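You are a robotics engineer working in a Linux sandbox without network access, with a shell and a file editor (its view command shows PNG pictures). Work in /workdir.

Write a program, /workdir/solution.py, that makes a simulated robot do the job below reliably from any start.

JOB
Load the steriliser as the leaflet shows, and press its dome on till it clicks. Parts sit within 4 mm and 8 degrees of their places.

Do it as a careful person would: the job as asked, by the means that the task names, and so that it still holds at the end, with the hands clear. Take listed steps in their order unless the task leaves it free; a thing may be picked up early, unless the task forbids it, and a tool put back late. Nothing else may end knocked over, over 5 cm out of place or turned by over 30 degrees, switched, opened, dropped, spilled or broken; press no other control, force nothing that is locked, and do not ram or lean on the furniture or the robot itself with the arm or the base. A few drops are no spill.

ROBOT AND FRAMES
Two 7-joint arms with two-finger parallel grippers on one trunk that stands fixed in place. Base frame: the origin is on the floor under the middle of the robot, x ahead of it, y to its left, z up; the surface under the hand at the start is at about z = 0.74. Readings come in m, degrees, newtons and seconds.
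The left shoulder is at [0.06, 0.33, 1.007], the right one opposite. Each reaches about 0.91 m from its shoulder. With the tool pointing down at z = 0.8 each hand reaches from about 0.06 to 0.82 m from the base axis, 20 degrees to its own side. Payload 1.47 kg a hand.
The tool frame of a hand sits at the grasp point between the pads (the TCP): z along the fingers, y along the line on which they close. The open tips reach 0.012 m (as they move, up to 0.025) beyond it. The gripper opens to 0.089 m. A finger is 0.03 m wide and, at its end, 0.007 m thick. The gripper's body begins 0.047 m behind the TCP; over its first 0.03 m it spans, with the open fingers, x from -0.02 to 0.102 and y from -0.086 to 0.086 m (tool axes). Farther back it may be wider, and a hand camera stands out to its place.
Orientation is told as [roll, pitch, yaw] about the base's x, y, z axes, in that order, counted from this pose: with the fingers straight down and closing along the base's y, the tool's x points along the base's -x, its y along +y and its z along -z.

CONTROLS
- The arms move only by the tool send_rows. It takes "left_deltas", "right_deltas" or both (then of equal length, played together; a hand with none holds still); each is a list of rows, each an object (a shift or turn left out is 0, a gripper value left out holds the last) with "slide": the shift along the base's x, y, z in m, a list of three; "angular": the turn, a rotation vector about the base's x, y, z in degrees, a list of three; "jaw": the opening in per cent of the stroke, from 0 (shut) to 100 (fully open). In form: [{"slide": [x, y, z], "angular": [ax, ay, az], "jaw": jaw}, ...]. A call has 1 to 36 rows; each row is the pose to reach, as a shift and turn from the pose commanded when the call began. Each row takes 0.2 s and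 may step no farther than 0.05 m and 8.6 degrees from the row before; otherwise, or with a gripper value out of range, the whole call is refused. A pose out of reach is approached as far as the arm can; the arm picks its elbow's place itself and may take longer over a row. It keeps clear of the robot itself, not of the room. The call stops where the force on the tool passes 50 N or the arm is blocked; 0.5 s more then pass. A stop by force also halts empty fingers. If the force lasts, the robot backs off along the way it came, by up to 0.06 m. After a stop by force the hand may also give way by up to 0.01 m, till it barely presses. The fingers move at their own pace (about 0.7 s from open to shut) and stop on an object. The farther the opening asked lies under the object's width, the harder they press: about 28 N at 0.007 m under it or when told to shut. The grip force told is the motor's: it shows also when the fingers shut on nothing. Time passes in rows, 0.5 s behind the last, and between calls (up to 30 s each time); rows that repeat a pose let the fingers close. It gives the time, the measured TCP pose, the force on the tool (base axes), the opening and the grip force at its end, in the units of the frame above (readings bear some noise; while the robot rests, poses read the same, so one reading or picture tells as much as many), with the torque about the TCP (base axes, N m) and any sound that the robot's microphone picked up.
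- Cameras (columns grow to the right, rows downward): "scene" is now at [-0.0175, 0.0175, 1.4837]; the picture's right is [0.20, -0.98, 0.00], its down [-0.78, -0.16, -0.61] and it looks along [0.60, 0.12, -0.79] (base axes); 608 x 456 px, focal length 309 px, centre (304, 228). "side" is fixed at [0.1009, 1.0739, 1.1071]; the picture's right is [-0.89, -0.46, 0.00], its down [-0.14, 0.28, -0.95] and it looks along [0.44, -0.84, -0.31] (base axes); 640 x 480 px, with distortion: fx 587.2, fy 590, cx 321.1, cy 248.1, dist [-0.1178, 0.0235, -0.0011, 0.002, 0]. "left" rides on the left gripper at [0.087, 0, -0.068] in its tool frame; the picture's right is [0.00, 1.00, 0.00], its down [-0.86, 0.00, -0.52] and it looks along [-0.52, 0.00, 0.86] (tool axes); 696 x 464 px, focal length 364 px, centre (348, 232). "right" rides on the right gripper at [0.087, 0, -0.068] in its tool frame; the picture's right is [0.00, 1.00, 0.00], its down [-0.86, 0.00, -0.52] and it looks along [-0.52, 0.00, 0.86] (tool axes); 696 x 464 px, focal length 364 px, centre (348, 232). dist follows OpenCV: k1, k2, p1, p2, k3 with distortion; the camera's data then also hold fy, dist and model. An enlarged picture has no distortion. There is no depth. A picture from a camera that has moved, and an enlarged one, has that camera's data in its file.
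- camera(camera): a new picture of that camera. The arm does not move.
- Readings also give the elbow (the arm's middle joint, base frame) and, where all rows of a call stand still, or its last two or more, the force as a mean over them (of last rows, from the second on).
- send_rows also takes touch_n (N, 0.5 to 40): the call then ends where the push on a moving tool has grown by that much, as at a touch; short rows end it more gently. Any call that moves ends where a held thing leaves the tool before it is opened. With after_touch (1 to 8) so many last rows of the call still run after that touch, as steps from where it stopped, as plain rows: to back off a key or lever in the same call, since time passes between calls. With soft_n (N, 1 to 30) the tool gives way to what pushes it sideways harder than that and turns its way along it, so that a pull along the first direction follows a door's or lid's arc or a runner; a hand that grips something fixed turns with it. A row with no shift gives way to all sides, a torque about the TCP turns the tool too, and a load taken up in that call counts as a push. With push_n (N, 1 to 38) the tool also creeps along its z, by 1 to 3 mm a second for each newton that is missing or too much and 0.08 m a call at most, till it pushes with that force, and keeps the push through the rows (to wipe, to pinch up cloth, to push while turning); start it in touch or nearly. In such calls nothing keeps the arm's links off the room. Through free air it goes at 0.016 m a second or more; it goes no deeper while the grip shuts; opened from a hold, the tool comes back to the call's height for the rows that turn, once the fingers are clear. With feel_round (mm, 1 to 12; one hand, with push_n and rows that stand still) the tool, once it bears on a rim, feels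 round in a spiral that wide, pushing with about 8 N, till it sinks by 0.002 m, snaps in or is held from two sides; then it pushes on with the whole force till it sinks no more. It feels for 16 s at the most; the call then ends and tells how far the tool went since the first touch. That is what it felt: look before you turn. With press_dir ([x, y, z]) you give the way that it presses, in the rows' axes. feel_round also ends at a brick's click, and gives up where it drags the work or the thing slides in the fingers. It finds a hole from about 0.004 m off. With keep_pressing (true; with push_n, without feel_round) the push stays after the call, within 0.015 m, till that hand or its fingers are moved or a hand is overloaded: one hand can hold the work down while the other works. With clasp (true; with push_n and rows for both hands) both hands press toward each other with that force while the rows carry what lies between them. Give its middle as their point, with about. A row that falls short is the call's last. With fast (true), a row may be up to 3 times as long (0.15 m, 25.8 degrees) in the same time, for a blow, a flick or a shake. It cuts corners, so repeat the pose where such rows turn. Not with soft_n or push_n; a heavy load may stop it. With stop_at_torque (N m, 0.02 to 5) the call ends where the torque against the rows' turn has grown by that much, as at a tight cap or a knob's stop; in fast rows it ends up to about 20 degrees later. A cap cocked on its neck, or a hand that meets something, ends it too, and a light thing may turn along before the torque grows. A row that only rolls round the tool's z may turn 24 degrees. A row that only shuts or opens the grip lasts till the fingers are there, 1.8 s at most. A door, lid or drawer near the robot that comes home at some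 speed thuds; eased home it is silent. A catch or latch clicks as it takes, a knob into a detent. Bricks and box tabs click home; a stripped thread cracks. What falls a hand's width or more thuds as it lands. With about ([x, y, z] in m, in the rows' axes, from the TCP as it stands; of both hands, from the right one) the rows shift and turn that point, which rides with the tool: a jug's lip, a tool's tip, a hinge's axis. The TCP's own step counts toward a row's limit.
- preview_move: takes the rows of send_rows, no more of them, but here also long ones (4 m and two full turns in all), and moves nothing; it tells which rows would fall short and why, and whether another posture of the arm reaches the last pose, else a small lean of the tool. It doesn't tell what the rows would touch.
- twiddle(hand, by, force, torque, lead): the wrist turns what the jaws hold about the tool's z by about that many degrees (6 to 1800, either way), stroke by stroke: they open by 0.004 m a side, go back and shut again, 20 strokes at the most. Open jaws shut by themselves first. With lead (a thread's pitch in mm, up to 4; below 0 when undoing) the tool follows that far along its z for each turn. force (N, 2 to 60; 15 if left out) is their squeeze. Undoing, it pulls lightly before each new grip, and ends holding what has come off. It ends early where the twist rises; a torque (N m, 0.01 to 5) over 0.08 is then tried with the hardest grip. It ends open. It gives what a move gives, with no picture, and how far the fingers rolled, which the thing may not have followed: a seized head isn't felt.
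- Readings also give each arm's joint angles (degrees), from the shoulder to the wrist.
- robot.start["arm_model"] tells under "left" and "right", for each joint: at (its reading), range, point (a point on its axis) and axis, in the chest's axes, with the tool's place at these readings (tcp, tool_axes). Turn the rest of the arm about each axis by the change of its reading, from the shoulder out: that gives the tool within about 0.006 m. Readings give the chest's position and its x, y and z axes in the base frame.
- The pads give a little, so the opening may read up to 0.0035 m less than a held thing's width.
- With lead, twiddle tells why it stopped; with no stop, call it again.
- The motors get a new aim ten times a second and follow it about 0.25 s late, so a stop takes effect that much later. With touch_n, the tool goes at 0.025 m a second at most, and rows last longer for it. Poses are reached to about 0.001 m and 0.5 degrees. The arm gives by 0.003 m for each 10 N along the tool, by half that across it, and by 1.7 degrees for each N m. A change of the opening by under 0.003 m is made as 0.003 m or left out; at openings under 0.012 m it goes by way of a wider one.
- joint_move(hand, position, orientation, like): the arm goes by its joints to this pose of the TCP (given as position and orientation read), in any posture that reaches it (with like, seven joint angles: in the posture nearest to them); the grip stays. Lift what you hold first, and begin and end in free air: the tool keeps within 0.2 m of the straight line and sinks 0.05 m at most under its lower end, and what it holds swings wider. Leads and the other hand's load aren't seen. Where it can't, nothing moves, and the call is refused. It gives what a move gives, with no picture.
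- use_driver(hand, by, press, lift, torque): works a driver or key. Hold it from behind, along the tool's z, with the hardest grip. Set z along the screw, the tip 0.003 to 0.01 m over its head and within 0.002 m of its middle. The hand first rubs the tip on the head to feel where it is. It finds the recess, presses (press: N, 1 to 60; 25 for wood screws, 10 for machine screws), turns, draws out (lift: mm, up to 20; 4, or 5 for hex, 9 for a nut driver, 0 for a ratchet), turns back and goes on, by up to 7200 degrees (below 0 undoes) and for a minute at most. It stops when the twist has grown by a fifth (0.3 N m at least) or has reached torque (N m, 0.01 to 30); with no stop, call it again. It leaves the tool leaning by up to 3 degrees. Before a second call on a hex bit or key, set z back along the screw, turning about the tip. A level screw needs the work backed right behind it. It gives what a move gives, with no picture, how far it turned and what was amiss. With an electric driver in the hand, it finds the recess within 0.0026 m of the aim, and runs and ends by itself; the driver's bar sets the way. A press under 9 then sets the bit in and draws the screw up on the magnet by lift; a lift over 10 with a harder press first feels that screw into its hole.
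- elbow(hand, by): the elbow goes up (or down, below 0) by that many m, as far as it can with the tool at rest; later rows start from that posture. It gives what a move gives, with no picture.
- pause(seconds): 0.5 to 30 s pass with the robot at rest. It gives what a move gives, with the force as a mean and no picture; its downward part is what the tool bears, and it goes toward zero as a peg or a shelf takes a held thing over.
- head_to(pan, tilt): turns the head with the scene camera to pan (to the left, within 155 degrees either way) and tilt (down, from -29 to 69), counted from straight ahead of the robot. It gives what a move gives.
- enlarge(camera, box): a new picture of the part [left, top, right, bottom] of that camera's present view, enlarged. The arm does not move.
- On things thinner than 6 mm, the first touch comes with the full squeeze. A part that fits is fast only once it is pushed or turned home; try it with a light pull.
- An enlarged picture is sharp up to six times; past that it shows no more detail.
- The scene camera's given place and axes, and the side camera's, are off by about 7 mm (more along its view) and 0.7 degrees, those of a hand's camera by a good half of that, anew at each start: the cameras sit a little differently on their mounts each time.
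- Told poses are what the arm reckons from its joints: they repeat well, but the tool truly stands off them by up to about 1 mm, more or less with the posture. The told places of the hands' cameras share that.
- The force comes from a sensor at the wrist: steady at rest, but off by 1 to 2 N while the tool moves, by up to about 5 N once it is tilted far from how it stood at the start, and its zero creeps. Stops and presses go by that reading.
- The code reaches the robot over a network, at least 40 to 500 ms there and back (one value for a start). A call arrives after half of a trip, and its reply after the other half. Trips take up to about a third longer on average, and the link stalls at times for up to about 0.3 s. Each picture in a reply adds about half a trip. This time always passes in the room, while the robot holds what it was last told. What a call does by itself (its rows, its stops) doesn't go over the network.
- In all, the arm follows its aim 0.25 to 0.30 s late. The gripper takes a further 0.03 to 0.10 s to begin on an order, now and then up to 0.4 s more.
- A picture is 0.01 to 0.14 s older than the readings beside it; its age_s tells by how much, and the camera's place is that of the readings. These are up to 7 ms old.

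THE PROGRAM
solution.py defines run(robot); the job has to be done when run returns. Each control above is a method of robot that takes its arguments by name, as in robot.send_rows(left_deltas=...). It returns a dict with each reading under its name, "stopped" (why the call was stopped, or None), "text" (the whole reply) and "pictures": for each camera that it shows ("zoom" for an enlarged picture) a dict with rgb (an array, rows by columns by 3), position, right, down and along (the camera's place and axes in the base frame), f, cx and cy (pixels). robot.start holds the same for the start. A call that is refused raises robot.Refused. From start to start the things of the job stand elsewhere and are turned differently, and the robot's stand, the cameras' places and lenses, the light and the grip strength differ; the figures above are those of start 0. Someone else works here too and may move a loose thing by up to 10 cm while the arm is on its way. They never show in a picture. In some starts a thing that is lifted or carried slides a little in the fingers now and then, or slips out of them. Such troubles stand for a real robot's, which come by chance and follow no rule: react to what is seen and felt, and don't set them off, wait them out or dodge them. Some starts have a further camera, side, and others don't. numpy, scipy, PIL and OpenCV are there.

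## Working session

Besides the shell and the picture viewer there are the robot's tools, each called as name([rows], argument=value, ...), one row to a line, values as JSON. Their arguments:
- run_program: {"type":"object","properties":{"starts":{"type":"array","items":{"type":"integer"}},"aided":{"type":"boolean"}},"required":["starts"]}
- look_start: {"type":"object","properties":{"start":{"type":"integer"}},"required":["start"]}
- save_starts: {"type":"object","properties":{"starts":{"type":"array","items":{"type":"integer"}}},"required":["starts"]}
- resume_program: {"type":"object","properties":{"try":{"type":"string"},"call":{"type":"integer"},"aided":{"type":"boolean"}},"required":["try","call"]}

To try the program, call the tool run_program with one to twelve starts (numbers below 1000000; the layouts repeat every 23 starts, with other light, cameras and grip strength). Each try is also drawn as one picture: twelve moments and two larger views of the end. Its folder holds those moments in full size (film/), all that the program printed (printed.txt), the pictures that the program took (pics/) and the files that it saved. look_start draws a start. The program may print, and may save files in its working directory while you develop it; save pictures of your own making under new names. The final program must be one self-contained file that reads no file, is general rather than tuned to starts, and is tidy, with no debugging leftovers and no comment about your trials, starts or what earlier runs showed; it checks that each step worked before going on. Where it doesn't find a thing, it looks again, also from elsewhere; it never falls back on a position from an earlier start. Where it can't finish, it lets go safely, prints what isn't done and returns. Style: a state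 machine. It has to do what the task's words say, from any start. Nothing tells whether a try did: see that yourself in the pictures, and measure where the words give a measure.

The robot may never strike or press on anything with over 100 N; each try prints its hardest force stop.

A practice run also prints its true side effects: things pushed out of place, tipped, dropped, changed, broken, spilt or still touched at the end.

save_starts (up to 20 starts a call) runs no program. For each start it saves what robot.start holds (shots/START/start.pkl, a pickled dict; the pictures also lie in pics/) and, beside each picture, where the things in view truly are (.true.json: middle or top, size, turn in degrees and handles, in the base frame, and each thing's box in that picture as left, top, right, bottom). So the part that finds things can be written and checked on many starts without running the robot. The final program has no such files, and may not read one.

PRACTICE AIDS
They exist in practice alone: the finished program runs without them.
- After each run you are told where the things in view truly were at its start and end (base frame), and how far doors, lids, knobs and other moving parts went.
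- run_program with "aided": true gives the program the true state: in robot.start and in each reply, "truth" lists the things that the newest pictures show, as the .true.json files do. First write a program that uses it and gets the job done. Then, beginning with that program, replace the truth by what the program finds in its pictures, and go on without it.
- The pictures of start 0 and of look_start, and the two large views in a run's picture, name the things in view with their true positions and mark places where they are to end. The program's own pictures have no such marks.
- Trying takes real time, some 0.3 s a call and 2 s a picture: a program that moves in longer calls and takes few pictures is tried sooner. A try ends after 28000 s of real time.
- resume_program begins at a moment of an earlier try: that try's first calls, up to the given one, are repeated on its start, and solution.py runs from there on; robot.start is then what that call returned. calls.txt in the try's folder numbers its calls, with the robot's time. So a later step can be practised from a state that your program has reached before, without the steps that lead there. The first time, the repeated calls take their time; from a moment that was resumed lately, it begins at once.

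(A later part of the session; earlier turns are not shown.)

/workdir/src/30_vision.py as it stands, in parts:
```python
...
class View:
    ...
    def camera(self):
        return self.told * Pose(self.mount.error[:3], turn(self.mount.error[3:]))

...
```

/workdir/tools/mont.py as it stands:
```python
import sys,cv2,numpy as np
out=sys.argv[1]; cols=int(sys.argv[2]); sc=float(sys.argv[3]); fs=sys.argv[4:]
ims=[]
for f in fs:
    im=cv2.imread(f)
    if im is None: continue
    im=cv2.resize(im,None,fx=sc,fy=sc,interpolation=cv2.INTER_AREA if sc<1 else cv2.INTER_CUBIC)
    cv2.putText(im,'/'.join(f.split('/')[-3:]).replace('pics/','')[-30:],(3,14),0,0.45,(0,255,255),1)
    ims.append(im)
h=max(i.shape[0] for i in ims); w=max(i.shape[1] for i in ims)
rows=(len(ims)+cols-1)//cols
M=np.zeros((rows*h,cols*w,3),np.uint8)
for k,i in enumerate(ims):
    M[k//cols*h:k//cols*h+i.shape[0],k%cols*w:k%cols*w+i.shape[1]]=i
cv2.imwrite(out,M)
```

```bash
cd /workdir && cat src/30_vision.py src/35_search.py
```

```text
# ---------------------------------------------------------------- pictures

# For each colour, the mix of red, green and blue that is high on it and low on all the others.
CHANNELS = np.array([[0, -1, 1], [1, -1.3, 0.3], [0.5, 0.5, -1], [-0.75, 1, -0.25], [0.33, 0.34, 0.33]], np.float32)
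HUES = {PURPLE: (36, 95, 0.16), PINK: (-8, 33, 0.24), AMBER: (-80, -28, 0.30), GREEN: (-178, -120, 0.17)}


class Mount:
    """What is known of one camera: how it truly sits against its told place, and how it shows the table."""

    def __init__(self):
        self.error = np.zeros(6)
        self.grey = None


class View:
    """One picture of a hand's camera, with the tool pose and the opening at which it was taken."""

    def __init__(self, picture, mount, tool, width):
        axes = np.column_stack([picture["right"], picture["down"], picture["along"]])
        self.told = Pose(np.array(picture["position"], float), Rotation.from_matrix(axes).as_matrix())
        self.focal, self.centre = picture["f"], np.array([picture["cx"], picture["cy"]]) - 0.5
        self.mount, self.tool, self.fingers = mount, tool, finger_blocks(width)
        rgb = np.asarray(picture["rgb"], np.float32)
        self.height, self.width = rgb.shape[:2]
        if mount.grey is None:
            mount.grey = self._table_colour(rgb)
        self.image = rgb / mount.grey
        self.labels = self._labels()
        self.open = self._outside_fingers()

    @property
    def camera(self):
        return self.told * Pose(self.mount.error[:3], turn(self.mount.error[3:]))

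    def project(self, points):
        seen = self.camera.local(points)
        return self.centre + self.focal * seen[..., :2] / np.maximum(seen[..., 2:], 1e-3)

    def rays(self, pixels):
        flat = (np.asarray(pixels, float) - self.centre) / self.focal
        return unit(np.concatenate([flat, np.ones_like(flat[..., :1])], axis=-1) @ self.camera.R.T)

    def at_height(self, pixels, height):
        eye, rays = self.camera.p, self.rays(pixels)
        return eye + rays * ((height - eye[2]) / np.minimum(rays[..., 2], -1e-3))[..., None]

    def shows(self, points, border=3):
        """Which of the points are in the picture and not behind a finger."""
        pixels = self.project(points)
        inside = np.all((pixels > border) & (pixels < np.array([self.width, self.height]) - 1 - border), axis=-1)
        eye, points = self.tool.local(self.camera.p), self.tool.local(points)
        return inside & ~np.any([block.hides(eye, points) for block in self.fingers], axis=0)

    def sample(self, pixels):
        pixels = pixels.astype(np.float32)
        return cv2.remap(self.image, pixels[..., 0], pixels[..., 1], cv2.INTER_LINEAR, borderMode=cv2.BORDER_REPLICATE)

    def index(self, pixels):
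        """Rows and columns of the pixels, those outside put on the picture's frame."""
        pixels = np.clip(np.rint(pixels), 0, [self.width - 1, self.height - 1]).astype(int)
        return pixels[..., 1], pixels[..., 0]

    def _table_colour(self, rgb):
        x, y = np.meshgrid(np.arange(0.5, 0.9, 0.005), np.arange(-0.4, 0.65, 0.005))
        points = np.column_stack([x.ravel(), y.ravel(), np.full(x.size, TABLE)])
        colours = cv2.blur(rgb, (5, 5))[self.index(self.project(points[self.shows(points)]))] + 1
        code = np.log(np.column_stack([colours[:, 1] ** 0.3, colours[:, 0] / colours[:, 1], colours[:, 2] / colours[:, 1]]))
        near = np.linalg.norm(code[::20, None] - code, axis=-1) < 0.05
        dark = colours[::20, 1] < np.percentile(colours[:, 1], 70)
        return np.median(colours[near[np.argmax(near.sum(axis=1) * dark)]], axis=0)

    def _labels(self):
        image = cv2.GaussianBlur(self.image, (0, 0), 0.7)
        light = image.mean(axis=2)
        red, blue = image[..., 0] - image[..., 1], image[..., 2] - image[..., 1]
        hue, strength = np.degrees(np.arctan2(blue, red)), np.hypot(red, blue) / (light + 0.25)
        bright = max(1.45, 0.4 + 0.53 * np.percentile(light, 98))
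        labels = np.where((light > bright) & (strength < 0.2), WHITE, NOTHING).astype(np.uint8)
        for colour, (low, high, least) in HUES.items():
            labels[(hue > low) & (hue < high) & (strength > least)] = colour
        return labels

    def _outside_fingers(self):
        mask = np.zeros((self.height, self.width), np.uint8)
        for block in self.fingers:
            corners = np.clip(self.project(self.tool.apply(block.surface(1.0))), -5000, 5000)
            cv2.fillConvexPoly(mask, cv2.convexHull(corners.astype(np.int32)), 1)
        mask = cv2.dilate(mask, np.ones((9, 9), np.uint8))
        mask[[0, -1]] = mask[:, [0, -1]] = 1
        return mask == 0

    def blobs(self, mask, least):
        """Middles and areas, in pixels, of the connected parts of a mask."""
        _, _, stats, middles = cv2.connectedComponentsWithStats(mask.astype(np.uint8))
        keep = stats[1:, cv2.CC_STAT_AREA] >= least
        return middles[1:][keep], stats[1:, cv2.CC_STAT_AREA][keep]

    def holes(self, plate):
        """Pixels at the middles of the dark round holes that this picture shows in a green plate at that pose."""
        height = abs((plate.p - self.camera.p) @ plate.axis)
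        size = int(np.clip(10 * MM * self.focal / height, 5, 61)) | 1
        disc = cv2.getStructuringElement(cv2.MORPH_ELLIPSE, (size, size))
        light = cv2.GaussianBlur(self.image[..., 1], (0, 0), 0.6)
        depth = 1 - light / np.maximum(cv2.morphologyEx(light, cv2.MORPH_CLOSE, disc), 0.2)
        in_green = cv2.morphologyEx((self.labels == GREEN).astype(np.uint8), cv2.MORPH_CLOSE, disc) > 0
        count, parts = cv2.connectedComponents(((depth > 0.3) & in_green).astype(np.uint8))
        rows, columns = np.nonzero(parts)
        part, weight = parts[rows, columns], np.minimum(depth[rows, columns], 0.6) - 0.25
        total = np.maximum(np.bincount(part, weight, count), 1e-9)
        middles = np.column_stack([np.bincount(part, weight * c, count) / total for c in (columns, rows)])[1:]
        rays = self.rays(middles)
        slant = np.maximum(np.abs(rays @ plate.axis), 0.05)
        area = np.bincount(part, minlength=count)[1:] * (height / self.focal) ** 2 * (rays @ self.camera.axis / slant) ** 3
        radius = np.sqrt(area / np.pi)
        return middles[(radius > 1.4 * MM) & (radius < 4 * MM)]


# ---------------------------------------------------------------- measuring poses

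@dataclass
class Marks:
    """Points of a thing, each found to lie a gap off its expected place, across the line of sight."""
    points: np.ndarray
    normals: np.ndarray
    gaps: np.ndarray
    sought: int


def edge_marks(thing, view, reach):
    """Looks along each expected colour border for the true one, up to reach away."""
    unsquash = np.linalg.inv(thing.squash)
    points, normals, colours = thing.kind.shape.edges(thing.pose.local(view.camera.p) @ unsquash)
    points, normals = thing.pose.apply(points @ thing.squash), unit(normals @ unsquash) @ thing.pose.R.T
    keep = view.shows(points + 0.7 * MM * normals) & view.shows(points - 0.7 * MM * normals)
    if thing.kind is not base_kind:
        keep &= colours != WHITE
    points, normals, colours = points[keep], normals[keep], colours[keep]
    if not len(points):
        return Marks(points, normals, np.zeros(0), 0)
    step = max(0.5 * view.camera.local(thing.middle)[2] / view.focal, 0.12 * MM)
    half = int(np.ceil(reach / step)) + 4
    offsets = step * np.arange(-half, half + 1)
    pixels = view.project(points[:, None] + offsets[:, None] * normals[:, None])
    profile = view.sample(pixels)
    profile = (profile[:, :-2] + profile[:, 1:-1] + profile[:, 2:]) / 3
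    sides = np.stack([profile[:, :-4], profile[:, 4:]])
    tint, light = dot(sides, CHANNELS[colours][:, None]), sides.mean(axis=-1)
    fading = np.where(colours == WHITE, 0.88, 0.62)[:, None]
    fades = (tint[1] < fading * tint[0]) | (tint[1] / (light[1] + 0.1) < fading * tint[0] / (light[0] + 0.1))
    right_colour = view.labels[view.index(pixels[:, :-6])] == colours[:, None]
    drop = np.hypot(tint[0] - tint[1], 0.5 * (np.sqrt(light[0]) - np.sqrt(light[1])))
    peak = (drop[:, 1:-1] >= drop[:, :-2]) & (drop[:, 1:-1] > drop[:, 2:])
    merit = (np.minimum(drop, 0.4) * right_colour * fades)[:, 1:-1] * peak * np.exp(-0.5 * (offsets[4:-4] / reach) ** 2)
    found = np.nonzero(merit.max(axis=1) > 0.04)[0]
    best = merit[found].argmax(axis=1)
    before, at, after = (drop[found, best + k] for k in range(3))
    gaps = offsets[best + 4] + 0.5 * step * (before - after) / (before - 2 * at + after)
    return Marks(points[found], normals[found], gaps, len(points))


def hole_marks(rack, view, reach, holes):
    """Pairs the rack's holes with those in the picture; each pair gives a mark in two directions."""
    points = rack.pose.apply(RACK_HOLES)
    points = points[view.shows(points)]
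    if not len(points) or not len(holes):
        return Marks(points[:0], points[:0], np.zeros(0), 2 * len(points))
    sight = points - view.camera.p
    misses = view.rays(holes) * np.linalg.norm(sight, axis=1)[:, None, None] - sight[:, None]
    misses = misses[np.arange(len(points)), np.linalg.norm(misses, axis=-1).argmin(axis=1)]
    found = np.linalg.norm(misses, axis=1) < reach
    across = unit(np.cross(sight[found], view.camera.R[:, 1]))
    normals = np.concatenate([across, unit(np.cross(sight[found], across))])
    return Marks(np.tile(points[found], (2, 1)), normals, dot(normals, np.tile(misses[found], (2, 1))), 2 * len(points))


@dataclass
class Guess:
    """A pose and how far it may be off: shifts (mm) and turns (degrees) along and about the given axes."""
    pose: Pose
    shifts: tuple
    turns: tuple
    axes: np.ndarray = field(default_factory=lambda: np.eye(3))

    def terms(self, thing):
        frame = np.kron(np.eye(2), self.axes)
        spread = np.concatenate([np.array(self.shifts) * MM, np.radians(self.turns)])
        information = frame / spread ** 2 @ frame.T
        off = np.concatenate([thing.middle - self.pose.apply(thing.kind.shape.middle),
                              Rotation.from_matrix(thing.pose.R @ self.pose.R.T).as_rotvec()])
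        return information, -information @ off


MOUNT_SPREAD = np.array([4 * MM] * 3 + [np.radians(0.6)] * 3)
WIDE, NEAR = (9, 6, 4, 2.5, 1.5, 1.5), (4, 2.5, 1.5, 1.5)


def adjust(guesses, views, reaches=NEAR, mounts=(), by_holes=True):
    """Fits the things (a dict of thing: guess), and the given camera mounts, to the pictures.

    Returns for each thing the share of its expected marks that the pictures bear out.
    """
    things = list(guesses)
    size = 6 * (len(things) + len(mounts))
    holes = {view: view.holes(thing.pose) for thing in things for view in views if thing.kind is rack_kind and by_holes}
    shares = {}
    for reach in np.array(reaches) * MM:
        rows, gaps, weights, scales = [np.zeros((0, size))], [np.zeros(0)], [np.zeros(0)], [np.zeros(0)]
        information, pull = np.zeros((size, size)), np.zeros(size)
        for i, thing in enumerate(things):
            slot = slice(6 * i, 6 * i + 6)
            information[slot, slot], pull[slot] = guesses[thing].terms(thing)
            borne_out = sought = 0
            for view in views:
                camera = view.camera
                distance = np.linalg.norm(thing.middle - camera.p)
                if distance > 0.75 or camera.local(thing.middle)[2] < 0.03:
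                    continue
                noise = 0.15 * MM + 0.25 * distance / view.focal
                if thing.kind is rack_kind and by_holes:
                    marks, worth = hole_marks(thing, view, max(reach, 2.5 * MM), holes[view]), 30
                else:
                    marks, worth = edge_marks(thing, view, reach), 12
                borne_out += np.sum(np.abs(marks.gaps) < 0.4 * MM + 1.5 * noise)
                sought += marks.sought
                row = np.zeros((len(marks.gaps), size))
                row[:, slot] = np.hstack([marks.normals, np.cross(marks.points - thing.middle, marks.normals)])
                if view.mount in mounts:
                    first = 6 * (len(things) + mounts.index(view.mount))
                    lever = np.cross(marks.points - camera.p, marks.normals)
                    row[:, first:first + 6] = -np.hstack([marks.normals @ camera.R, lever @ camera.R])
                rows.append(row)
                gaps.append(marks.gaps)
                weights.append(np.full(len(row), min(1, worth / max(marks.sought, 1)) / noise ** 2))
                scales.append(np.full(len(row), max(1.5 * noise, 0.3 * reach)))
            shares[thing] = borne_out / max(sought, 12)
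        for k, mount in enumerate(mounts, len(things)):
            slot = slice(6 * k, 6 * k + 6)
            information[slot, slot], pull[slot] = np.diag(MOUNT_SPREAD ** -2), -mount.error / MOUNT_SPREAD ** 2
        rows, gaps, weights, scales = map(np.concatenate, (rows, gaps, weights, scales))
        change = np.zeros(size)
        for slack in (3, 1.5, 1, 1):
            trust = weights / (1 + ((gaps - rows @ change) / (slack * scales)) ** 2) ** 2
            change = np.linalg.solve(information + rows.T * trust @ rows, pull + rows.T * trust @ gaps)
        for thing, step in zip(things, change.reshape(-1, 6)):
            thing.pose = thing.pose.turned(step[3:], thing.middle).moved(step[:3])
        for mount, step in zip(mounts, change.reshape(-1, 6)[len(things):]):
            mount.error = mount.error + step
    return shares


def stood_up(thing, height=None):
    """The thing's pose made exactly upright about its middle, with its foot at that height if one is given."""
    pose = thing.pose.turned(swing(thing.pose.axis, UP), thing.middle)
    return pose if height is None else pose.moved((height - pose.p[2]) * UP)


def measure(thing, views, reaches=NEAR):
    """Fits a thing at rest; one that stands nearly upright on the table is taken to stand exactly so."""
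    share = adjust({thing: Guess(thing.pose, (10, 10, 6), (15, 15, 15))}, views, reaches)[thing]
    if thing.pose.tilt < (6 if thing.kind is bottle_kind else 10):
        upright = Thing(thing.kind, stood_up(thing))
        on_table = abs(upright.pose.p[2] - TABLE) < 3.5 * MM
        guess = Guess(stood_up(thing, TABLE if on_table else None), (10, 10, 0.4 if on_table else 6), (0.1, 0.1, 15))
        upright_share = adjust({upright: guess}, views)[upright]
        if upright_share > 0.85 * share:
            thing.pose, share = upright.pose, upright_share
    return share


def orient_rack(rack, views):
    """Finds the rack's turn: from its holes up to an eighth of a turn, then from its two dark tubes."""
    plate = rack.pose.moved(4 * MM * UP)
    spots = np.concatenate([view.at_height(view.holes(plate), plate.p[2]) for view in views]) - plate.p
    spots = spots[np.linalg.norm(spots, axis=1) < RACK.radius]
    if len(spots) < 6:
        return 0.0
    yaws = np.radians(np.arange(0, 45, 1.5))
    shifts = MM * np.array([(x, y, 0) for x in range(-8, 9, 2) for y in range(-8, 9, 2)])
    trials = [Pose.flat(*shift, yaw) for yaw in yaws for shift in shifts]
    misses = [np.linalg.norm((trial.apply(RACK_HOLES) - spots[:, None])[..., :2], axis=-1).min(axis=1) for trial in trials]
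    best = trials[np.argmax(np.exp(-(np.array(misses) / (2.5 * MM)) ** 2).sum(axis=1))]
    rack.pose = best.moved(rack.pose.p)
    share = adjust({rack: Guess(rack.pose, (10, 10, 2), (1, 1, 10))}, views)[rack]
    mouths = rack.pose.apply(STATION_SPOTS + 34 * MM * UP)
    darkness = np.zeros(8)
    for view in views:
        seen = view.shows(mouths) & (view.labels[view.index(view.project(mouths))] != AMBER)
        if seen.sum() >= 5:
            light = view.sample(view.project(mouths)[None])[0, :, 1]
            darkness += np.where(seen, 1 - light / np.median(light[seen]), 0)
    tubes = np.array([station is TUBE for station in STATIONS])
    eighths = np.argmax([darkness @ np.roll(tubes, k) for k in range(8)])
    rack.pose = rack.pose.turned(np.radians(45 * eighths) * rack.pose.axis, rack.pose.p)
    return share
# ---------------------------------------------------------------- finding things

class Stencil:
    """Points where a thing shows its colours (weighted by area) and a fringe where it does not (negative)."""

    def __init__(self, points, colours, weights, revolves):
        self.points, self.colours, self.weights = np.array(points), np.array(colours), np.array(weights)
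        self.revolves = revolves

    @staticmethod
    def of_lathe(shape, colours, fringe):
        """One set of points for every ten degrees between the line of sight and the axis."""
        sets = []
        for polar in np.radians(np.clip(np.arange(0, 181, 10), 2, 178)):
            toward = np.array([np.sin(polar), 0, np.cos(polar)])
            eye = shape.middle + 0.4 * toward
            ticks = np.linspace(-1.1, 1.1, 90) * shape.size
            u, v = (t.ravel()[:, None] for t in np.meshgrid(ticks, ticks))
            rays = -0.4 * toward + u * np.array([0, 1, 0]) + v * np.cross(toward, [0, 1, 0])
            seen, depth = shape.cast(eye, rays)
            hits = np.nonzero(np.isin(seen, colours))[0]
            area = max(len(hits), 1) * (ticks[1] - ticks[0]) ** 2 / MM ** 2
            border, normals, border_colours = shape.edges(eye)
            border = border + fringe * normals
            beside = shape.cast(eye, border - eye)[0]
            outside = np.nonzero(np.isin(border_colours, colours[:2]) & (beside != border_colours))[0]
            if not len(hits) or not len(outside):
                sets.append((np.zeros((110, 3)), np.zeros(110, int), np.zeros(110)))
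                continue
            shuffle = np.random.default_rng(0).permutation
            hits, outside = np.resize(shuffle(hits), 80), np.resize(shuffle(outside), 30)
            sets.append((np.concatenate([eye + rays[hits] * depth[hits, None], border[outside]]),
                         np.concatenate([seen[hits], border_colours[outside]]),
                         np.concatenate([np.full(80, area / 80), np.full(30, -0.6 * area / 30)])))
        return Stencil(*zip(*sets), revolves=True)

    @staticmethod
    def of_sheet(inside, outside, area):
        weights = [area / len(inside)] * len(inside) + [-area / len(outside)] * len(outside)
        return Stencil([np.concatenate([inside, outside])], [[WHITE] * len(weights)], [weights], revolves=False)

    def placed(self, middles, axes, shape, eye):
        """The points, colours and weights for many poses. For a sheet, the axes are its x axes."""
        if self.revolves:
            toward = unit(eye - middles)
            which = np.rint(angle_between(toward, axes) / 10).astype(int)
            z = axes
            x = unit(toward - dot(toward, z)[:, None] * z + 1e-9)
        else:
            which, x, z = np.zeros(len(axes), int), axes, np.broadcast_to(UP, axes.shape)
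        frames = np.stack([x, np.cross(z, x), z], axis=1)
        return middles[:, None] + (self.points[which] - shape.middle) @ frames, self.colours[which], self.weights[which]


@dataclass
class Habit:
    """How a kind of thing looks and lies; anchors (radius, height in mm) are the middles of its coloured patches."""
    stencil: Stencil
    axes: np.ndarray
    colour: int = WHITE
    anchors: list = ()
    least_fill: float = 0.6


def make_habits():
    along, side = np.linspace(-180, 180, 13), np.linspace(15, 135, 5)
    board = Stencil.of_sheet(
        MM * np.concatenate([grid([-28, 28], along, [9]), grid([-18, -6, 6, 18], [-191, -186, 186, 191], [9])]),
        MM * np.concatenate([grid([-38, 38], along, [6]), grid([-18, -6, 6, 18], [-210, -201, 201, 210], [6])]), 25000)
    leaflet = Stencil.of_sheet(
        CARD.apply(MM * np.concatenate([grid([0], along, [6, 14]), grid([0], [-203, -195, 195, 203], side)])),
        np.concatenate([MM * grid([-10], along, [0]), CARD.apply(MM * grid([0], [-220, 220], side))]), 40000)
    return {
        collar_kind: Habit(Stencil.of_lathe(COLLAR, [PURPLE], 3 * MM), directions([0, 35, 90, 180], 12), PURPLE, [(0, 10)]),
        teat_kind: Habit(Stencil.of_lathe(TEAT, [AMBER], 3 * MM), directions([0, 45, 110], 12), AMBER, [(0, 12)]),
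        soother_kind: Habit(Stencil.of_lathe(SOOTHER, [PINK, AMBER, WHITE], 3 * MM), directions([0, 40, 60, 129, 180], 12),
                            PINK, [(0, 28)], 0.5),
        bottle_kind: Habit(Stencil.of_lathe(BOTTLE, [PURPLE], 4 * MM), directions([0, 90], 24), PURPLE,
                           [(19, 34), (19, 100)], 0.25),
        dome_kind: Habit(Stencil.of_lathe(DOME, [GREEN], 4 * MM), UP[None], least_fill=0.3),
        rack_kind: Habit(Stencil.of_lathe(RACK, [GREEN], 6 * MM), UP[None], least_fill=0.35),
        base_kind: Habit(Stencil.of_lathe(BASE, [WHITE], 8 * MM), UP[None], least_fill=0.4),
        board_kind: Habit(board, heading(np.radians(np.arange(-90, 90, 10))), least_fill=0.4),
        leaflet_kind: Habit(leaflet, heading(np.radians(np.arange(-40, 41, 8))), least_fill=0.4),
    }


class Search:
    """Looks for things in a set of pictures; pixels that a known thing accounts for count no more."""
    FIELD = np.array([[0.22, -0.72], [1.2, 0.85]])

    def __init__(self, habits, views, known=()):
        self.habits, self.views = habits, views
        self.free = [view.open.copy() for view in views]
        self.random = np.random.default_rng(1)
        for thing in known:
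            self.account_for(thing)

    def account_for(self, thing):
        shape = thing.kind.shape
        colours = [WHITE, *shape.colours] if isinstance(shape, Lathe) else [PURPLE, PINK, AMBER, GREEN, WHITE]
        outline = np.concatenate([pose.apply(body.surface(0.02)) for body, pose in thing.bodies()])
        for view, free in zip(self.views, self.free):
            ahead = outline[view.camera.local(outline)[:, 2] > 0.02]
            if len(ahead):
                mask = np.zeros(free.shape, np.uint8)
                cv2.fillConvexPoly(mask, cv2.convexHull(np.clip(view.project(ahead), -5000, 5000).astype(np.int32)), 1)
                free[(cv2.dilate(mask, np.ones((7, 7), np.uint8)) > 0) & np.isin(view.labels, colours)] = False

    def rate(self, kind, middles, axes):
        """For many poses: how much of its colours each accounts for (mm², less if it is ill filled), and its fill."""
        habit = self.habits[kind]
        hit, seen, spilt = np.zeros((3, len(middles)))
        for view, free in zip(self.views, self.free):
            for part in np.array_split(np.arange(len(middles)), len(middles) // 2000 + 1):
                points, colours, weights = habit.stencil.placed(middles[part], axes[part], kind.shape, view.camera.p)
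                where = view.index(view.project(points))
                nearness = np.minimum(1, 0.45 / np.linalg.norm(middles[part] - view.camera.p, axis=1)) ** 2
                weights = weights * free[where] * nearness[:, None]
                match = view.labels[where] == colours
                seen[part] += np.maximum(weights, 0).sum(axis=1)
                hit[part] += (np.maximum(weights, 0) * match).sum(axis=1)
                spilt[part] -= (np.minimum(weights, 0) * match).sum(axis=1)
        area = np.maximum(hit - spilt, 0)
        fill = area / np.maximum(seen, 100)
        return area * fill, fill

    def seeds(self, kind, supports, zone):
        """Poses worth trying: at each blob of the kind's colour, or for a large thing all over the table."""
        habit, shape = self.habits[kind], kind.shape
        middles, axes = [np.zeros((0, 3))], [np.zeros((0, 3))]
        for support in supports:
            if habit.anchors:
                heights = support - shape.lowest(habit.axes)
                for view, free in zip(self.views, self.free):
                    pixels = view.blobs((view.labels == habit.colour) & free, 15)[0][:, None]
                    back = -view.rays(pixels)
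                    outward = unit(back - dot(back, habit.axes)[..., None] * habit.axes)
                    for radius, height in np.array(habit.anchors) * MM:
                        patch = radius * outward + height * habit.axes
                        origins = view.at_height(pixels, heights + patch[..., 2]) - patch
                        middles.append((origins + shape.middle[2] * habit.axes).reshape(-1, 3))
                        axes.append(np.tile(habit.axes, (len(pixels), 1)))
            else:
                pitch = 0.015 if habit.stencil.revolves else 0.025
                spots = grid(*(np.arange(a, b, pitch) for a, b in self.FIELD.T), [support + shape.middle[2]])
                middles.append(np.repeat(spots, len(habit.axes), axis=0))
                axes.append(np.tile(habit.axes, (len(spots), 1)))
        middles, axes = np.concatenate(middles), np.concatenate(axes)
        keep = np.all((middles[:, :2] > self.FIELD[0]) & (middles[:, :2] < self.FIELD[1]), axis=1)
        if zone is not None:
            keep &= np.linalg.norm(middles[:, :2] - zone[0][:2], axis=1) < zone[1]
        return middles[keep], axes[keep]

    def polish(self, kind, middle, axis):
        """Climbs to the best pose near by."""
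        habit = self.habits[kind]
        tumbles = habit.stencil.revolves and len(habit.axes) > 1
        shift = np.array([1, 1, 0.5 * tumbles]) * (7 if habit.anchors else 12 if habit.stencil.revolves else 25) * MM
        lean = 0.15 * tumbles * np.ones(3) if habit.stencil.revolves else np.array([0.07, 0.07, 0])
        if kind is bottle_kind:
            lean = np.array([0.12, 0.12, 0.03]) * (abs(axis[2]) < 0.9)
        for scale in 0.72 ** np.arange(8 if habit.anchors else 11):
            noise = self.random.normal(size=(2, 70, 3)) * scale
            noise[:, 0] = 0
            middles, axes = middle + noise[0] * shift, unit(axis + noise[1] * lean)
            if habit.stencil.revolves:
                floor = TABLE - 2 * MM - kind.shape.lowest(axes) + kind.shape.middle[2] * axes[:, 2]
                middles[:, 2] = np.maximum(middles[:, 2], floor)
            merits, fills = self.rate(kind, middles, axes)
            best = np.argmax(merits)
            middle, axis = middles[best], axes[best]
        return merits[best], fills[best], middle, axis

    def best_of(self, kind, middles, axes):
        """Tries each way of lying at the most promising spots; gives the merit and pose of the best, or None."""
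        merits = self.rate(kind, middles, axes)[0]
        offers = []
        for _ in range(3):
            if not np.any(merits > 20):
                break
            near = np.linalg.norm(middles - middles[np.argmax(merits)], axis=1) < max(0.02, 0.3 * kind.shape.size)
            for slope in np.unique(axes[near & (merits > 0.3 * merits.max()), 2]):
                seed = np.argmax(merits * near * (axes[:, 2] == slope))
                offers.append(self.polish(kind, middles[seed], axes[seed]))
            merits[near] = 0
        offers = [offer for offer in offers if offer[0] > 100 and offer[1] > self.habits[kind].least_fill]
        if not offers:
            return None
        merit, _, middle, axis = max(offers, key=lambda offer: offer[0])
        pose = Pose.along(middle, axis) if self.habits[kind].stencil.revolves else Pose.flat(*middle, bearing(axis))
        return merit, Thing(kind, pose.moved(-pose.R @ kind.shape.middle))

    def find(self, wanted, supports=(TABLE, TABLE + 12 * MM), zone=None):
        """Looks for the kinds in the list (one entry a thing) and takes the plainest first."""
        wanted, found = list(wanted), []
        pools = {kind: self.seeds(kind, supports, zone) for kind in dict.fromkeys(wanted)}
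        offers = {kind: self.best_of(kind, *pool) for kind, pool in pools.items()}
        while any(offers.values()):
            thing = max(filter(None, offers.values()), key=lambda offer: offer[0])[1]
            if thing.kind is bottle_kind:
                self.tell_ends(thing)
            self.account_for(thing)
            found.append(thing)
            wanted.remove(thing.kind)
            for kind, offer in offers.items():
                if offer and (kind is thing.kind or np.linalg.norm(offer[1].middle - thing.middle) < 0.15):
                    offers[kind] = self.best_of(kind, *pools[kind]) if kind in wanted else None
        return found

    def tell_ends(self, bottle):
        """A bottle's bands look alike: its neck is at the end where clear wall stands out beyond them."""
        if abs(bottle.pose.axis[2]) > 0.7:
            return
        centre = bottle.pose.apply(67 * MM * UP)
        turned = bottle.pose.turned(np.pi * unit(np.cross(bottle.pose.axis, UP)), centre)
        merits = []
        for pose in (bottle.pose, turned):
            across = unit(np.cross(pose.axis, UP))
            neck = pose.apply(MM * grid([0], [0], np.arange(2, 14, 2.0)))
            merit = 0.0
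            for view in self.views:
                if angle_between(view.camera.p - centre, pose.axis) % 180 > 40 and view.shows(neck).all():
                    side = unit(np.cross(centre - view.camera.p, pose.axis))
                    light = [view.sample(view.project(neck + offset * MM * side)[None])[0].mean()
                             for offset in (-22, -13, -6, 6, 13, 22)]
                    merit += np.mean(light[1:5]) - min(light[0], light[5])
            merits.append(merit)
        bottle.pose = (bottle.pose, turned)[int(np.argmax(merits))]
```

```bash
cd /workdir && cat tools/log.sh; grep -v '^\s*$' runs/011_start1/printed.txt | tail -48 | cut -c1-260; ls runs | tail; du -sh runs/*011*; df -h . | tail -1
```

```text
#!/bin/bash
# usage: tools/log.sh start  -> newest printed.txt of that start without blank lines
d=$(ls -d /workdir/runs/*_start$1 | tail -1); grep -v '^$' $d/printed.txt
CHECK #307 t642
    fit#309 dome e[0.1 0.4 4.5] T0/0 moved[0.9 0.4 -1.2] 0.0deg s0.86
SEARCH #309 t643
PLAN #309 t643
    right dome at [0.639 0.047 0.855] T0 -> [0.638 0.048 0.769] T0 merit -7.5 grip r18 open 49 att [ 3. -0. 20.] cpu0.0
PRESS #309 t643
      #311 l n1 jaw0 p[0.33, 0.4999, 1.0994] w0.0 g22.6 F[0.1, 0.1, 0.2] 
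      #313 l n18 jaw-1 p[0.6393, 0.0483, 0.9537] w0.0 g23.0 F[0.0, 0.2, 1.0] stopped in row 17 (left hand): TOUCH
    press [ 0.      0.0004 -0.0041] [-0.1  0.2  3.3] []
    press [ 0.0001  0.0004 -0.0041] [-0.7  0.5  4.6] []
    press [ 0.0002  0.0004 -0.0041] [-1.1  0.9  6. ] []
    press [ 0.0002  0.0004 -0.0041] [-1.7  1.1  8.4] []
    press [ 0.0001  0.0004 -0.0041] [-0.5  1.   9.4] []
    press [ 0.0001  0.0004 -0.0042] [-1.3  1.5 11.7] []
    press [ 0.0001  0.0004 -0.0042] [-1.6  1.5 12.8] []
    press [ 0.0002  0.0003 -0.0042] [-2.3  2.  15.2] []
    press [ 0.0002  0.0003 -0.0042] [-2.8  2.3 16.7] []
    press [ 0.0003  0.0003 -0.0042] [-3.6  2.7 19.1] []
    press [ 0.0004  0.0002 -0.0042] [-4.1  2.8 20.3] []
    press [ 0.0007  0.0002 -0.0043] [-4.2  3.  22.3] []
    press [ 0.001   0.0002 -0.0044] [-4.3  2.1 23.5] []
    press [ 0.0012  0.     -0.0045] [-3.7  2.1 25.6] []
    press [ 0.0012  0.     -0.0045] [-4.3  2.5 26.9] []
    press [ 0.0001  0.0006 -0.0051] [-8.3  4.7 29.5] []
time_s: 678.7
left_position: [0.6395, 0.0484, 0.9527]
left_orientation: [0.1, 0.7, 149.7]
left_wrist_force: [-8.3, 4.7, 29.5]
left_wrist_torque: [0.31, 0.57, -0.01]
left_grip_width: 0.0
left_gripper_force: 22.2
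left_joint angles: [25.3, 36.2, 0.8, 69.0, -0.4, 74.2, -4.2]
left_elbow: [0.2541, 0.237, 1.213]
right_position: [0.3283, -0.5001, 1.1006]
right_orientation: [-0.1, 0.1, 160.0]
right_wrist_force: [-0.8, 0.1, -0.6]
right_wrist_torque: [-0.01, -0.14, 0.0]
right_grip_width: 0.0888
right_gripper_force: 0.0
right_joint angles: [44.7, -54.7, -43.0, 120.2, -34.8, 102.9, 27.5]
right_elbow: [-0.0691, -0.508, 1.2072]
left joints allow a turn about the tool's z of: [180.0, -190.0]
chest position: [-0.0007, -0.0, 1.007]
chest axes: [[1.0, 0.0, 0.0008], [0.0, 1.0, -0.0001], [-0.0008, 0.0001, 1.0]]
head pan, tilt: [3.9, 53.3]
heard: snap
FINISH #330 t681
END 331 685.0 cpu 71
007_start4
007_start6
007_start9
008_start0
008_start1
009_start0
010_start0
010_start1
011_start0
011_start1
1.3G	runs/011_start0
36M	runs/011_start1
/dev/vda        252G  3.1G   79G   4% /
```

```bash
cd /workdir && ls runs/011_start1 | head -20; tail -30 runs/011_start1/calls.txt | cut -c1-250; grep -v '^\s*$' runs/011_start0/printed.txt | head -230 | tail -40 | cut -c1-260
```

```text
calls.txt
film
film.png
pics
printed.txt
solution.py
302 628.9 s send_rows
303 629.1 s camera
304 635.5 s send_rows
305 638.3 s send_rows
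306 639.5 s send_rows
307 641.5 s send_rows
308 642.9 s send_rows
309 643.1 s camera
310 647.9 s send_rows
311 649.6 s send_rows
312 654.4 s send_rows
313 658.6 s send_rows
314 659.9 s send_rows
315 661.1 s send_rows
316 662.4 s send_rows
317 663.7 s send_rows
318 664.9 s send_rows
319 666.2 s send_rows
320 667.4 s send_rows
321 668.7 s send_rows
322 670.0 s send_rows
323 671.3 s send_rows
324 672.5 s send_rows
325 673.8 s send_rows
326 675.0 s send_rows
327 676.2 s send_rows
328 677.5 s send_rows
329 678.7 s send_rows
330 680.9 s send_rows
331 685.0 s send_rows
search interrupted: the arm does not reach its pose
RECOVER #351 t552
SEARCH #353 t554
search interrupted: the arm does not reach its pose
RECOVER #360 t563
SEARCH #362 t565
search interrupted: the arm does not reach its pose
RECOVER #369 t574
SEARCH #371 t576
search interrupted: the arm does not reach its pose
RECOVER #378 t585
SEARCH #380 t588
search interrupted: the arm does not reach its pose
RECOVER #387 t596
SEARCH #389 t598
search interrupted: the arm does not reach its pose
RECOVER #396 t608
SEARCH #398 t610
search interrupted: the arm does not reach its pose
RECOVER #405 t619
SEARCH #407 t621
search interrupted: the arm does not reach its pose
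RECOVER #414 t630
SEARCH #416 t632
search interrupted: the arm does not reach its pose
RECOVER #423 t641
SEARCH #425 t643
search interrupted: the arm does not reach its pose
RECOVER #432 t651
SEARCH #434 t653
search interrupted: the arm does not reach its pose
RECOVER #441 t662
SEARCH #443 t664
search interrupted: the arm does not reach its pose
RECOVER #450 t674
SEARCH #452 t676
search interrupted: the arm does not reach its pose
RECOVER #459 t685
SEARCH #461 t686
search interrupted: the arm does not reach its pose
```

```bash
cd /workdir && ls runs/011_start0 | head; ls runs/011_start0/pics | wc -l; head -260 runs/011_start0/calls.txt | tail -30 | cut -c1-300
```

```text
calls.txt
film
film.png
pics
printed.txt
solution.py
6692
231 404.6 s send_rows
232 405.4 s send_rows
233 406.2 s send_rows
234 407.0 s send_rows
235 408.2 s send_rows
236 409.0 s send_rows
237 410.3 s send_rows
238 413.1 s send_rows
239 413.2 s camera
240 415.7 s send_rows
241 416.5 s send_rows
242 417.3 s send_rows
243 418.1 s send_rows
244 419.3 s send_rows
245 420.1 s send_rows
246 421.4 s send_rows
247 423.9 s send_rows
248 424.0 s camera
249 426.5 s send_rows
250 427.3 s send_rows
251 428.1 s send_rows
252 428.9 s send_rows
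253 430.1 s send_rows
254 430.9 s send_rows
255 432.2 s send_rows
256 434.9 s send_rows
257 435.0 s camera
258 437.6 s send_rows
259 438.5 s send_rows
260 439.4 s send_rows
```

```bash
cd /workdir && grep -v '^\s*$' runs/011_start0/printed.txt | head -192 | tail -26 | cut -c1-300; mkdir -p tmp/keep; cp runs/011_start0/pics/3[0-5]?_*.png tmp/keep/ 2>/dev/null; ls tmp/keep; head -345 runs/011_start0/calls.txt > tmp/calls011.txt; sed -n 305,345p tmp/calls011.txt | tr '\n' ';'
```

```text
search interrupted: the arm does not reach its pose
RECOVER #279 t462
SEARCH #281 t464
search interrupted: the arm does not reach its pose
RECOVER #288 t474
SEARCH #290 t476
search interrupted: the arm does not reach its pose
RECOVER #297 t485
SEARCH #299 t487
search interrupted: the arm does not reach its pose
RECOVER #306 t496
SEARCH #308 t498
search interrupted: the arm does not reach its pose
RECOVER #315 t507
SEARCH #317 t510
search interrupted: the arm does not reach its pose
RECOVER #324 t518
SEARCH #326 t521
search interrupted: the arm does not reach its pose
RECOVER #333 t530
SEARCH #335 t532
search interrupted: the arm does not reach its pose
RECOVER #342 t541
SEARCH #344 t543
search interrupted: the arm does not reach its pose
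RECOVER #351 t552
304_left.png
313_left.png
323_left.png
332_left.png
342_left.png
351_left.png
305 495.1 s send_rows;306 495.9 s send_rows;307 497.1 s send_rows;308 497.9 s send_rows;309 499.1 s send_rows;310 501.8 s send_rows;311 501.9 s camera;312 504.9 s send_rows;313 505.7 s send_rows;314 506.5 s send_rows;315 507.4 s send_rows;316 508.6 s send_rows;317 509.5 s send_rows;318 510.8 s send_rows;319 513.4 s send_rows;320 513.5 s camera;321 516.1 s send_rows;322 516.9 s send_rows;323 517.7 s send_rows;324 518.5 s send_rows;325 519.9 s send_rows;326 520.7 s send_rows;327 522.0 s send_rows;328 524.6 s send_rows;329 524.7 s camera;330 527.4 s send_rows;331 528.2 s send_rows;332 529.1 s send_rows;333 529.9 s send_rows;334 531.1 s send_rows;335 532.0 s send_rows;336 533.2 s send_rows;337 535.7 s send_rows;338 535.8 s camera;339 538.3 s send_rows;340 539.1 s send_rows;341 540.4 s send_rows;342 541.2 s send_rows;343 542.4 s send_rows;344 543.2 s send_rows;345 544.5 s send_rows;
```

```bash
cd /workdir && grep -v '^\s*$' runs/011_start0/printed.txt | head -152 | tail -42 | cut -c1-300; ls runs/011_start0/pics | sort -n | head -150 | tail -50 | grep png | tr '\n' ' '
```

```text
set_down interrupted: the part met something on the way down
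RECOVER #162 t306
CARRY #163 t308
    fit#164 teat e[-0.7 -0.9 -1.1] T1/2 moved[0.1 0.4 0.0] 0.2deg s0.56
    fit#166 teat e[-0.5 -1.2 -1.3] T1/2 moved[-0.1 -0.0 -0.1] 0.6deg s0.51
    fit#166 rack e[-1.3 -0.8 -1.0] T0/0 y-0.4 moved[-0.3 -0.1 -0.1] 0.1deg s0.85
SET_DOWN #166 t309
    set [-0.0001  0.0002  0.    ]
CHECK #173 t318
    fit#175 teat e[-0.4 -1.3 -1.6] T0/0 moved[0.1 -1.0 -0.2] 0.1deg s0.98
SEARCH #175 t320
PLAN #175 t320
    left soother at [0.424 0.264 0.777] T0 -> [0.698 0.2   0.767] T0 merit -9.5 grip r9.3 open 32 att [-3.  0. -0.] cpu2.6
APPROACH #175 t320
    fit#179 soother e[-0.5 -0.4 0.8] T0/0 moved[0.1 0.0 -0.3] 0.0deg s0.91
GRASP #179 t332
      #187 l n1 jaw12 p[0.4213, 0.2639, 0.8132] w0.0188 g27.4 F[0.6, 0.2, 0.4] 
CARRY #188 t344
    fit#189 soother e[-0.7 -0.0 0.6] T1/0 moved[0.6 -0.4 0.3] 0.6deg s0.90
    fit#191 soother e[-0.2 0.5 1.1] T0/1 moved[-0.2 0.3 -0.1] 0.2deg s0.94
    fit#191 rack e[-0.7 0.2 -0.2] T0/0 y-0.4 moved[0.6 1.0 0.8] 0.0deg s0.60
SET_DOWN #191 t348
    set [-0.0001 -0.0007 -0.0011]
CHECK #198 t358
    fit#200 soother e[0.4 -0.2 1.5] T0/0 moved[0.1 -0.2 -0.1] 0.0deg s0.99
SEARCH #200 t359
PLAN #200 t359
    left soother at [0.491 0.064 0.755] T59 -> [0.608 0.24  0.768] T0 merit -10.7 grip r9.3 open 51 att [-45.   0.  59.] cpu0.5
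APPROACH #200 t359
    fit#203 soother e[0.5 0.0 0.7] T59/59 moved[1.3 0.9 0.1] 0.2deg s0.97
GRASP #203 t365
      #207 l n15 jaw-1 p[0.4718, 0.0862, 0.7792] w0.0507 g0.0 F[0.4, 0.1, 0.5] stopped in row 15 (left hand): the arm was blocked; the commanded pose is now the measured one
grasp interrupted: stopped in row 15 (left hand): the arm was blocked; the commanded pose is now the measured one
RECOVER #207 t371
SEARCH #209 t374
search interrupted: the arm does not reach its pose
RECOVER #216 t385
SEARCH #218 t387
search interrupted: the arm does not reach its pose
RECOVER #225 t396
SEARCH #227 t398
search interrupted: the arm does not reach its pose
234_left.png 237_left.png 247_left.png 256_left.png 266_left.png 275_left.png 285_left.png 294_left.png 304_left.png 313_left.png 323_left.png 332_left.png 342_left.png 351_left.png 361_left.png 370_left.png 379_left.png 389_left.png 398_left.png 407_left.png 417_left.png 426_left.png 436_left.png 445_left.png 454_left.png 
```

```bash
cd /workdir && sed -n 195,222p runs/011_start0/calls.txt | tr '\n' ';'; head -3 runs/011_start0/calls.txt; cp solution.py tmp/solution_011.py
cat > solution.py <<'EOF'
import numpy as np
def run(robot):
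    s=robot.start
    print(s['text'])
    r=robot.camera(camera='scene')
    try: robot.camera(camera='side')
    except Exception as e: print(e)
    robot.camera(camera='left')
    for k in range(4):
        r=robot.send_rows(left_deltas=[{'slide':[0,0,0.01]},{'slide':[0,0,0.02]}])
        print(r['left_position'],r['left_joint angles'],r['left_elbow'],r['stopped'])
    print(s.get('arm_model'))
EOF
rm -rf runs/011_start0/pics/[0-9][0-9][0-9][0-9]*; du -sh runs/011_start0
```

```text
195 353.4 s send_rows;196 355.2 s send_rows;197 356.3 s send_rows;198 358.1 s send_rows;199 359.3 s send_rows;200 359.4 s camera;201 363.6 s send_rows;202 364.9 s send_rows;203 364.9 s camera;204 366.0 s send_rows;205 366.8 s send_rows;206 367.7 s send_rows;207 371.3 s send_rows;208 372.1 s send_rows;209 373.5 s send_rows;210 374.8 s send_rows;211 379.9 s send_rows;212 379.9 s camera;213 382.5 s send_rows;214 383.3 s send_rows;215 384.1 s send_rows;216 384.9 s send_rows;217 386.1 s send_rows;218 386.9 s send_rows;219 388.2 s send_rows;220 390.8 s send_rows;221 390.9 s camera;222 393.4 s send_rows;1 0.8 s camera
2 1.3 s camera
3 5.0 s send_rows
56M	runs/011_start0
```

resume_program(try="011_start0", call=207, aided=true)

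```text
start 0: the program ran to its end; ended at 376 s after 7 calls; force stops 0; side effects: none; picture: runs/012_start0/film.png
truly, at the start (base frame, m): steriliser base middle [0.634, 0.176, 0.761], turned 57.0 degrees; peg rack middle [0.652, 0.513, 0.779], turned -158.0 degrees; upturned bottle middle [0.414, 0.637, 0.765], turned -180.0 degrees; bottle collar middle [0.35, 0.238, 0.75], turned 72.0 degrees; latex teat middle [0.459, -0.075, 0.759], turned -162.0 degrees; upturned bottle middle [0.425, 0.428, 0.806], turned -65.0 degrees; bottle collar middle [0.4, 0.033, 0.75], turned 27.0 degrees; latex teat middle [0.366, -0.238, 0.759], turned -18.0 degrees; upturned bottle middle [0.37, 0.337, 0.796], turned -156.0 degrees; bottle collar middle [0.443, -0.245, 0.75], turned -83.0 degrees; latex teat middle [0.479, -0.381, 0.759], turned -117.0 degrees; soother middle [0.425, 0.264, 0.776], turned -90.0 degrees; soother middle [0.492, 0.065, 0.754], turned -97.0 degrees; steriliser dome middle [0.646, -0.201, 0.819], turned 85.0 degrees; draining board middle [0.425, 0.35, 0.76], turned -90.0 degrees
truly, at the end (base frame, m): steriliser base middle [0.634, 0.176, 0.761], turned 57.0 degrees; peg rack middle [0.634, 0.175, 0.797], turned 157.0 degrees; upturned bottle middle [0.414, 0.637, 0.765], turned -180.0 degrees; bottle collar middle [0.659, 0.11, 0.772], turned 81.0 degrees; latex teat middle [0.662, 0.239, 0.801], turned -119.0 degrees; upturned bottle middle [0.425, 0.428, 0.806], turned -65.0 degrees; bottle collar middle [0.66, 0.239, 0.772], turned 7.0 degrees; latex teat middle [0.66, 0.109, 0.801], turned -18.0 degrees; upturned bottle middle [0.37, 0.337, 0.796], turned -156.0 degrees; bottle collar middle [0.569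, 0.148, 0.772], turned -50.0 degrees; latex teat middle [0.568, 0.149, 0.801], turned -75.0 degrees; soother middle [0.698, 0.2, 0.788], turned -97.0 degrees; soother middle [0.492, 0.065, 0.754], turned -97.0 degrees; steriliser dome middle [0.646, -0.201, 0.819], turned 85.0 degrees; draining board middle [0.425, 0.35, 0.76], turned -90.0 degrees; leaflet middle [0.913, 0.142, 0.873], turned -90.0 degrees
 -0.1, 159.8]
right_wrist_force: [-0.4, 0.0, -0.1]
right_wrist_torque: [0.01, -0.06, 0.0]
right_grip_width: 0.0887
right_gripper_force: 0.0
right_joint angles: [45.0, -54.6, -43.3, 120.1, -34.6, 102.8, 27.8]
right_elbow: [-0.068, -0.509, 1.2079]
left joints allow a turn about the tool's z of: [270.0, -100.0]
the left wrist leant on something, up to 19 N
chest position: [-0.0, -0.0001, 1.0071]
chest axes: [[1.0, 0.0, 0.0], [0.0, 1.0, 0.0], [0.0, 0.0, 1.0]]
head pan, tilt: [11.6, 52.5]
stops so far: 1
stopped in row 15 (left hand): the arm was blocked; the commanded pose is now the measured one
[0.472, 0.0864, 0.7993] [-65.3, 72.5, 70.1, 143.0, -166.8, 27.6, 86.9] [0.2241, 0.568, 1.0781] None
[0.4715, 0.0864, 0.8187] [-66.5, 70.1, 73.2, 144.0, -163.0, 26.8, 86.4] [0.218, 0.5671, 1.0931] None
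[0.4713, 0.086, 0.8397] [-67.8, 66.8, 76.6, 144.7, -159.4, 25.3, 86.9] [0.211, 0.5641, 1.1112] None
[0.4712, 0.0861, 0.8592] [-69.3, 64.2, 79.9, 145.3, -155.4, 24.0, 86.2] [0.2031, 0.562, 1.126] None
{'left': {'at': [-67.73, -19.12, 55.7, 113.13, 16.04, 78.37, 163.14], 'range': [[-175.0, 175.0], [-116.0, 118.0], [-175.0, 175.0], [-3.0, 181.0], [-175.0, 175.0], [-95.0, 178.0], [-175.0, 175.0]], 'point': [[0.06, 0.33, 0.0], [0.06, 0.33, 0.0], [0.0236, 0.2412, 0.2768], [0.0744, 0.2506, 0.2865], [0.416, 0.3319, 0.2905], [0.416, 0.3319, 0.2905], [0.4887, 0.3539, 0.1935]], 'axis': [[0.0, 0.0, -1.0], [-0.9254, 0.3789, 0.0], [0.1241, 0.3031, -0.9449], [-0.2257, 0.9359, 0.2705], [-0.9373, -0.2843, 0.2014], [-0.2903, 0.9569, -0.0002], [-0.0002, 0.0001, 1.0]], 'slides': [False, False, False, False, False, False, False], 'tcp': [0.4888, 0.3539, 0.0437], 'tool_axes': [[-1.0, -0.0003, -0.0002], [-0.0003, 1.0, -0.0001], [0.0002, -0.0001, -1.0]]}, 'right': {'at': [37.09, -11.68, 1.5, 109.4, 0.29, 82.34, -141.42], 'range': [[-175.0, 175.0], [-116.0, 118.0], [-175.0, 175.0], [-3.0, 181.0], [-175.0, 175.0], [-95.0, 178.0], [-175.0, 175.0]], 'point': [[0.06, -0.33, 0.0], [0.06, -0.33, 0.0], [0.0127, -0.3658, 0.2869], [0.0528, -0.3337, 0.2976], [0.3262, -0.1155, 0.3284], [0.3262, -0.1155, 0.3284], [0.3856, -0.0682, 0.2313]], 'axis': [[0.0, 0.0, 1.0], [-0.6031, 0.7977, 0.0], [-0.1615, -0.1221, 0.9793], [-0.6234, 0.7819, -0.0053], [0.7752, 0.6172, -0.1343], [-0.6229, 0.7823, -0.0002], [-0.0006, -0.0008, -1.0]], 'slides': [False, False, False, False, False, False, False], 'tcp': [0.3856, -0.0683, 0.0815], 'tool_axes': [[-1.0, 0.0008, 0.0006], [0.0008, 1.0, -0.0008], [-0.0006, -0.0008, -1.0]]}}
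```

```bash
cd /workdir && ls runs/012_start0/pics runs/012_start0/film; python3 tools/mont.py tmp/m.png 2 1.0 runs/012_start0/pics/*scene.png runs/012_start0/pics/*side.png
```

```text
runs/012_start0/film:
00_0s.png
01_20s.png
02_62s.png
03_83s.png
04_100s.png
05_126s.png
06_160s.png
07_190s.png
08_225s.png
09_265s.png
10_335s.png
11_376s.png

runs/012_start0/pics:
243_scene.json
243_scene.png
244_side.json
244_side.png
245_left.json
245_left.png
```

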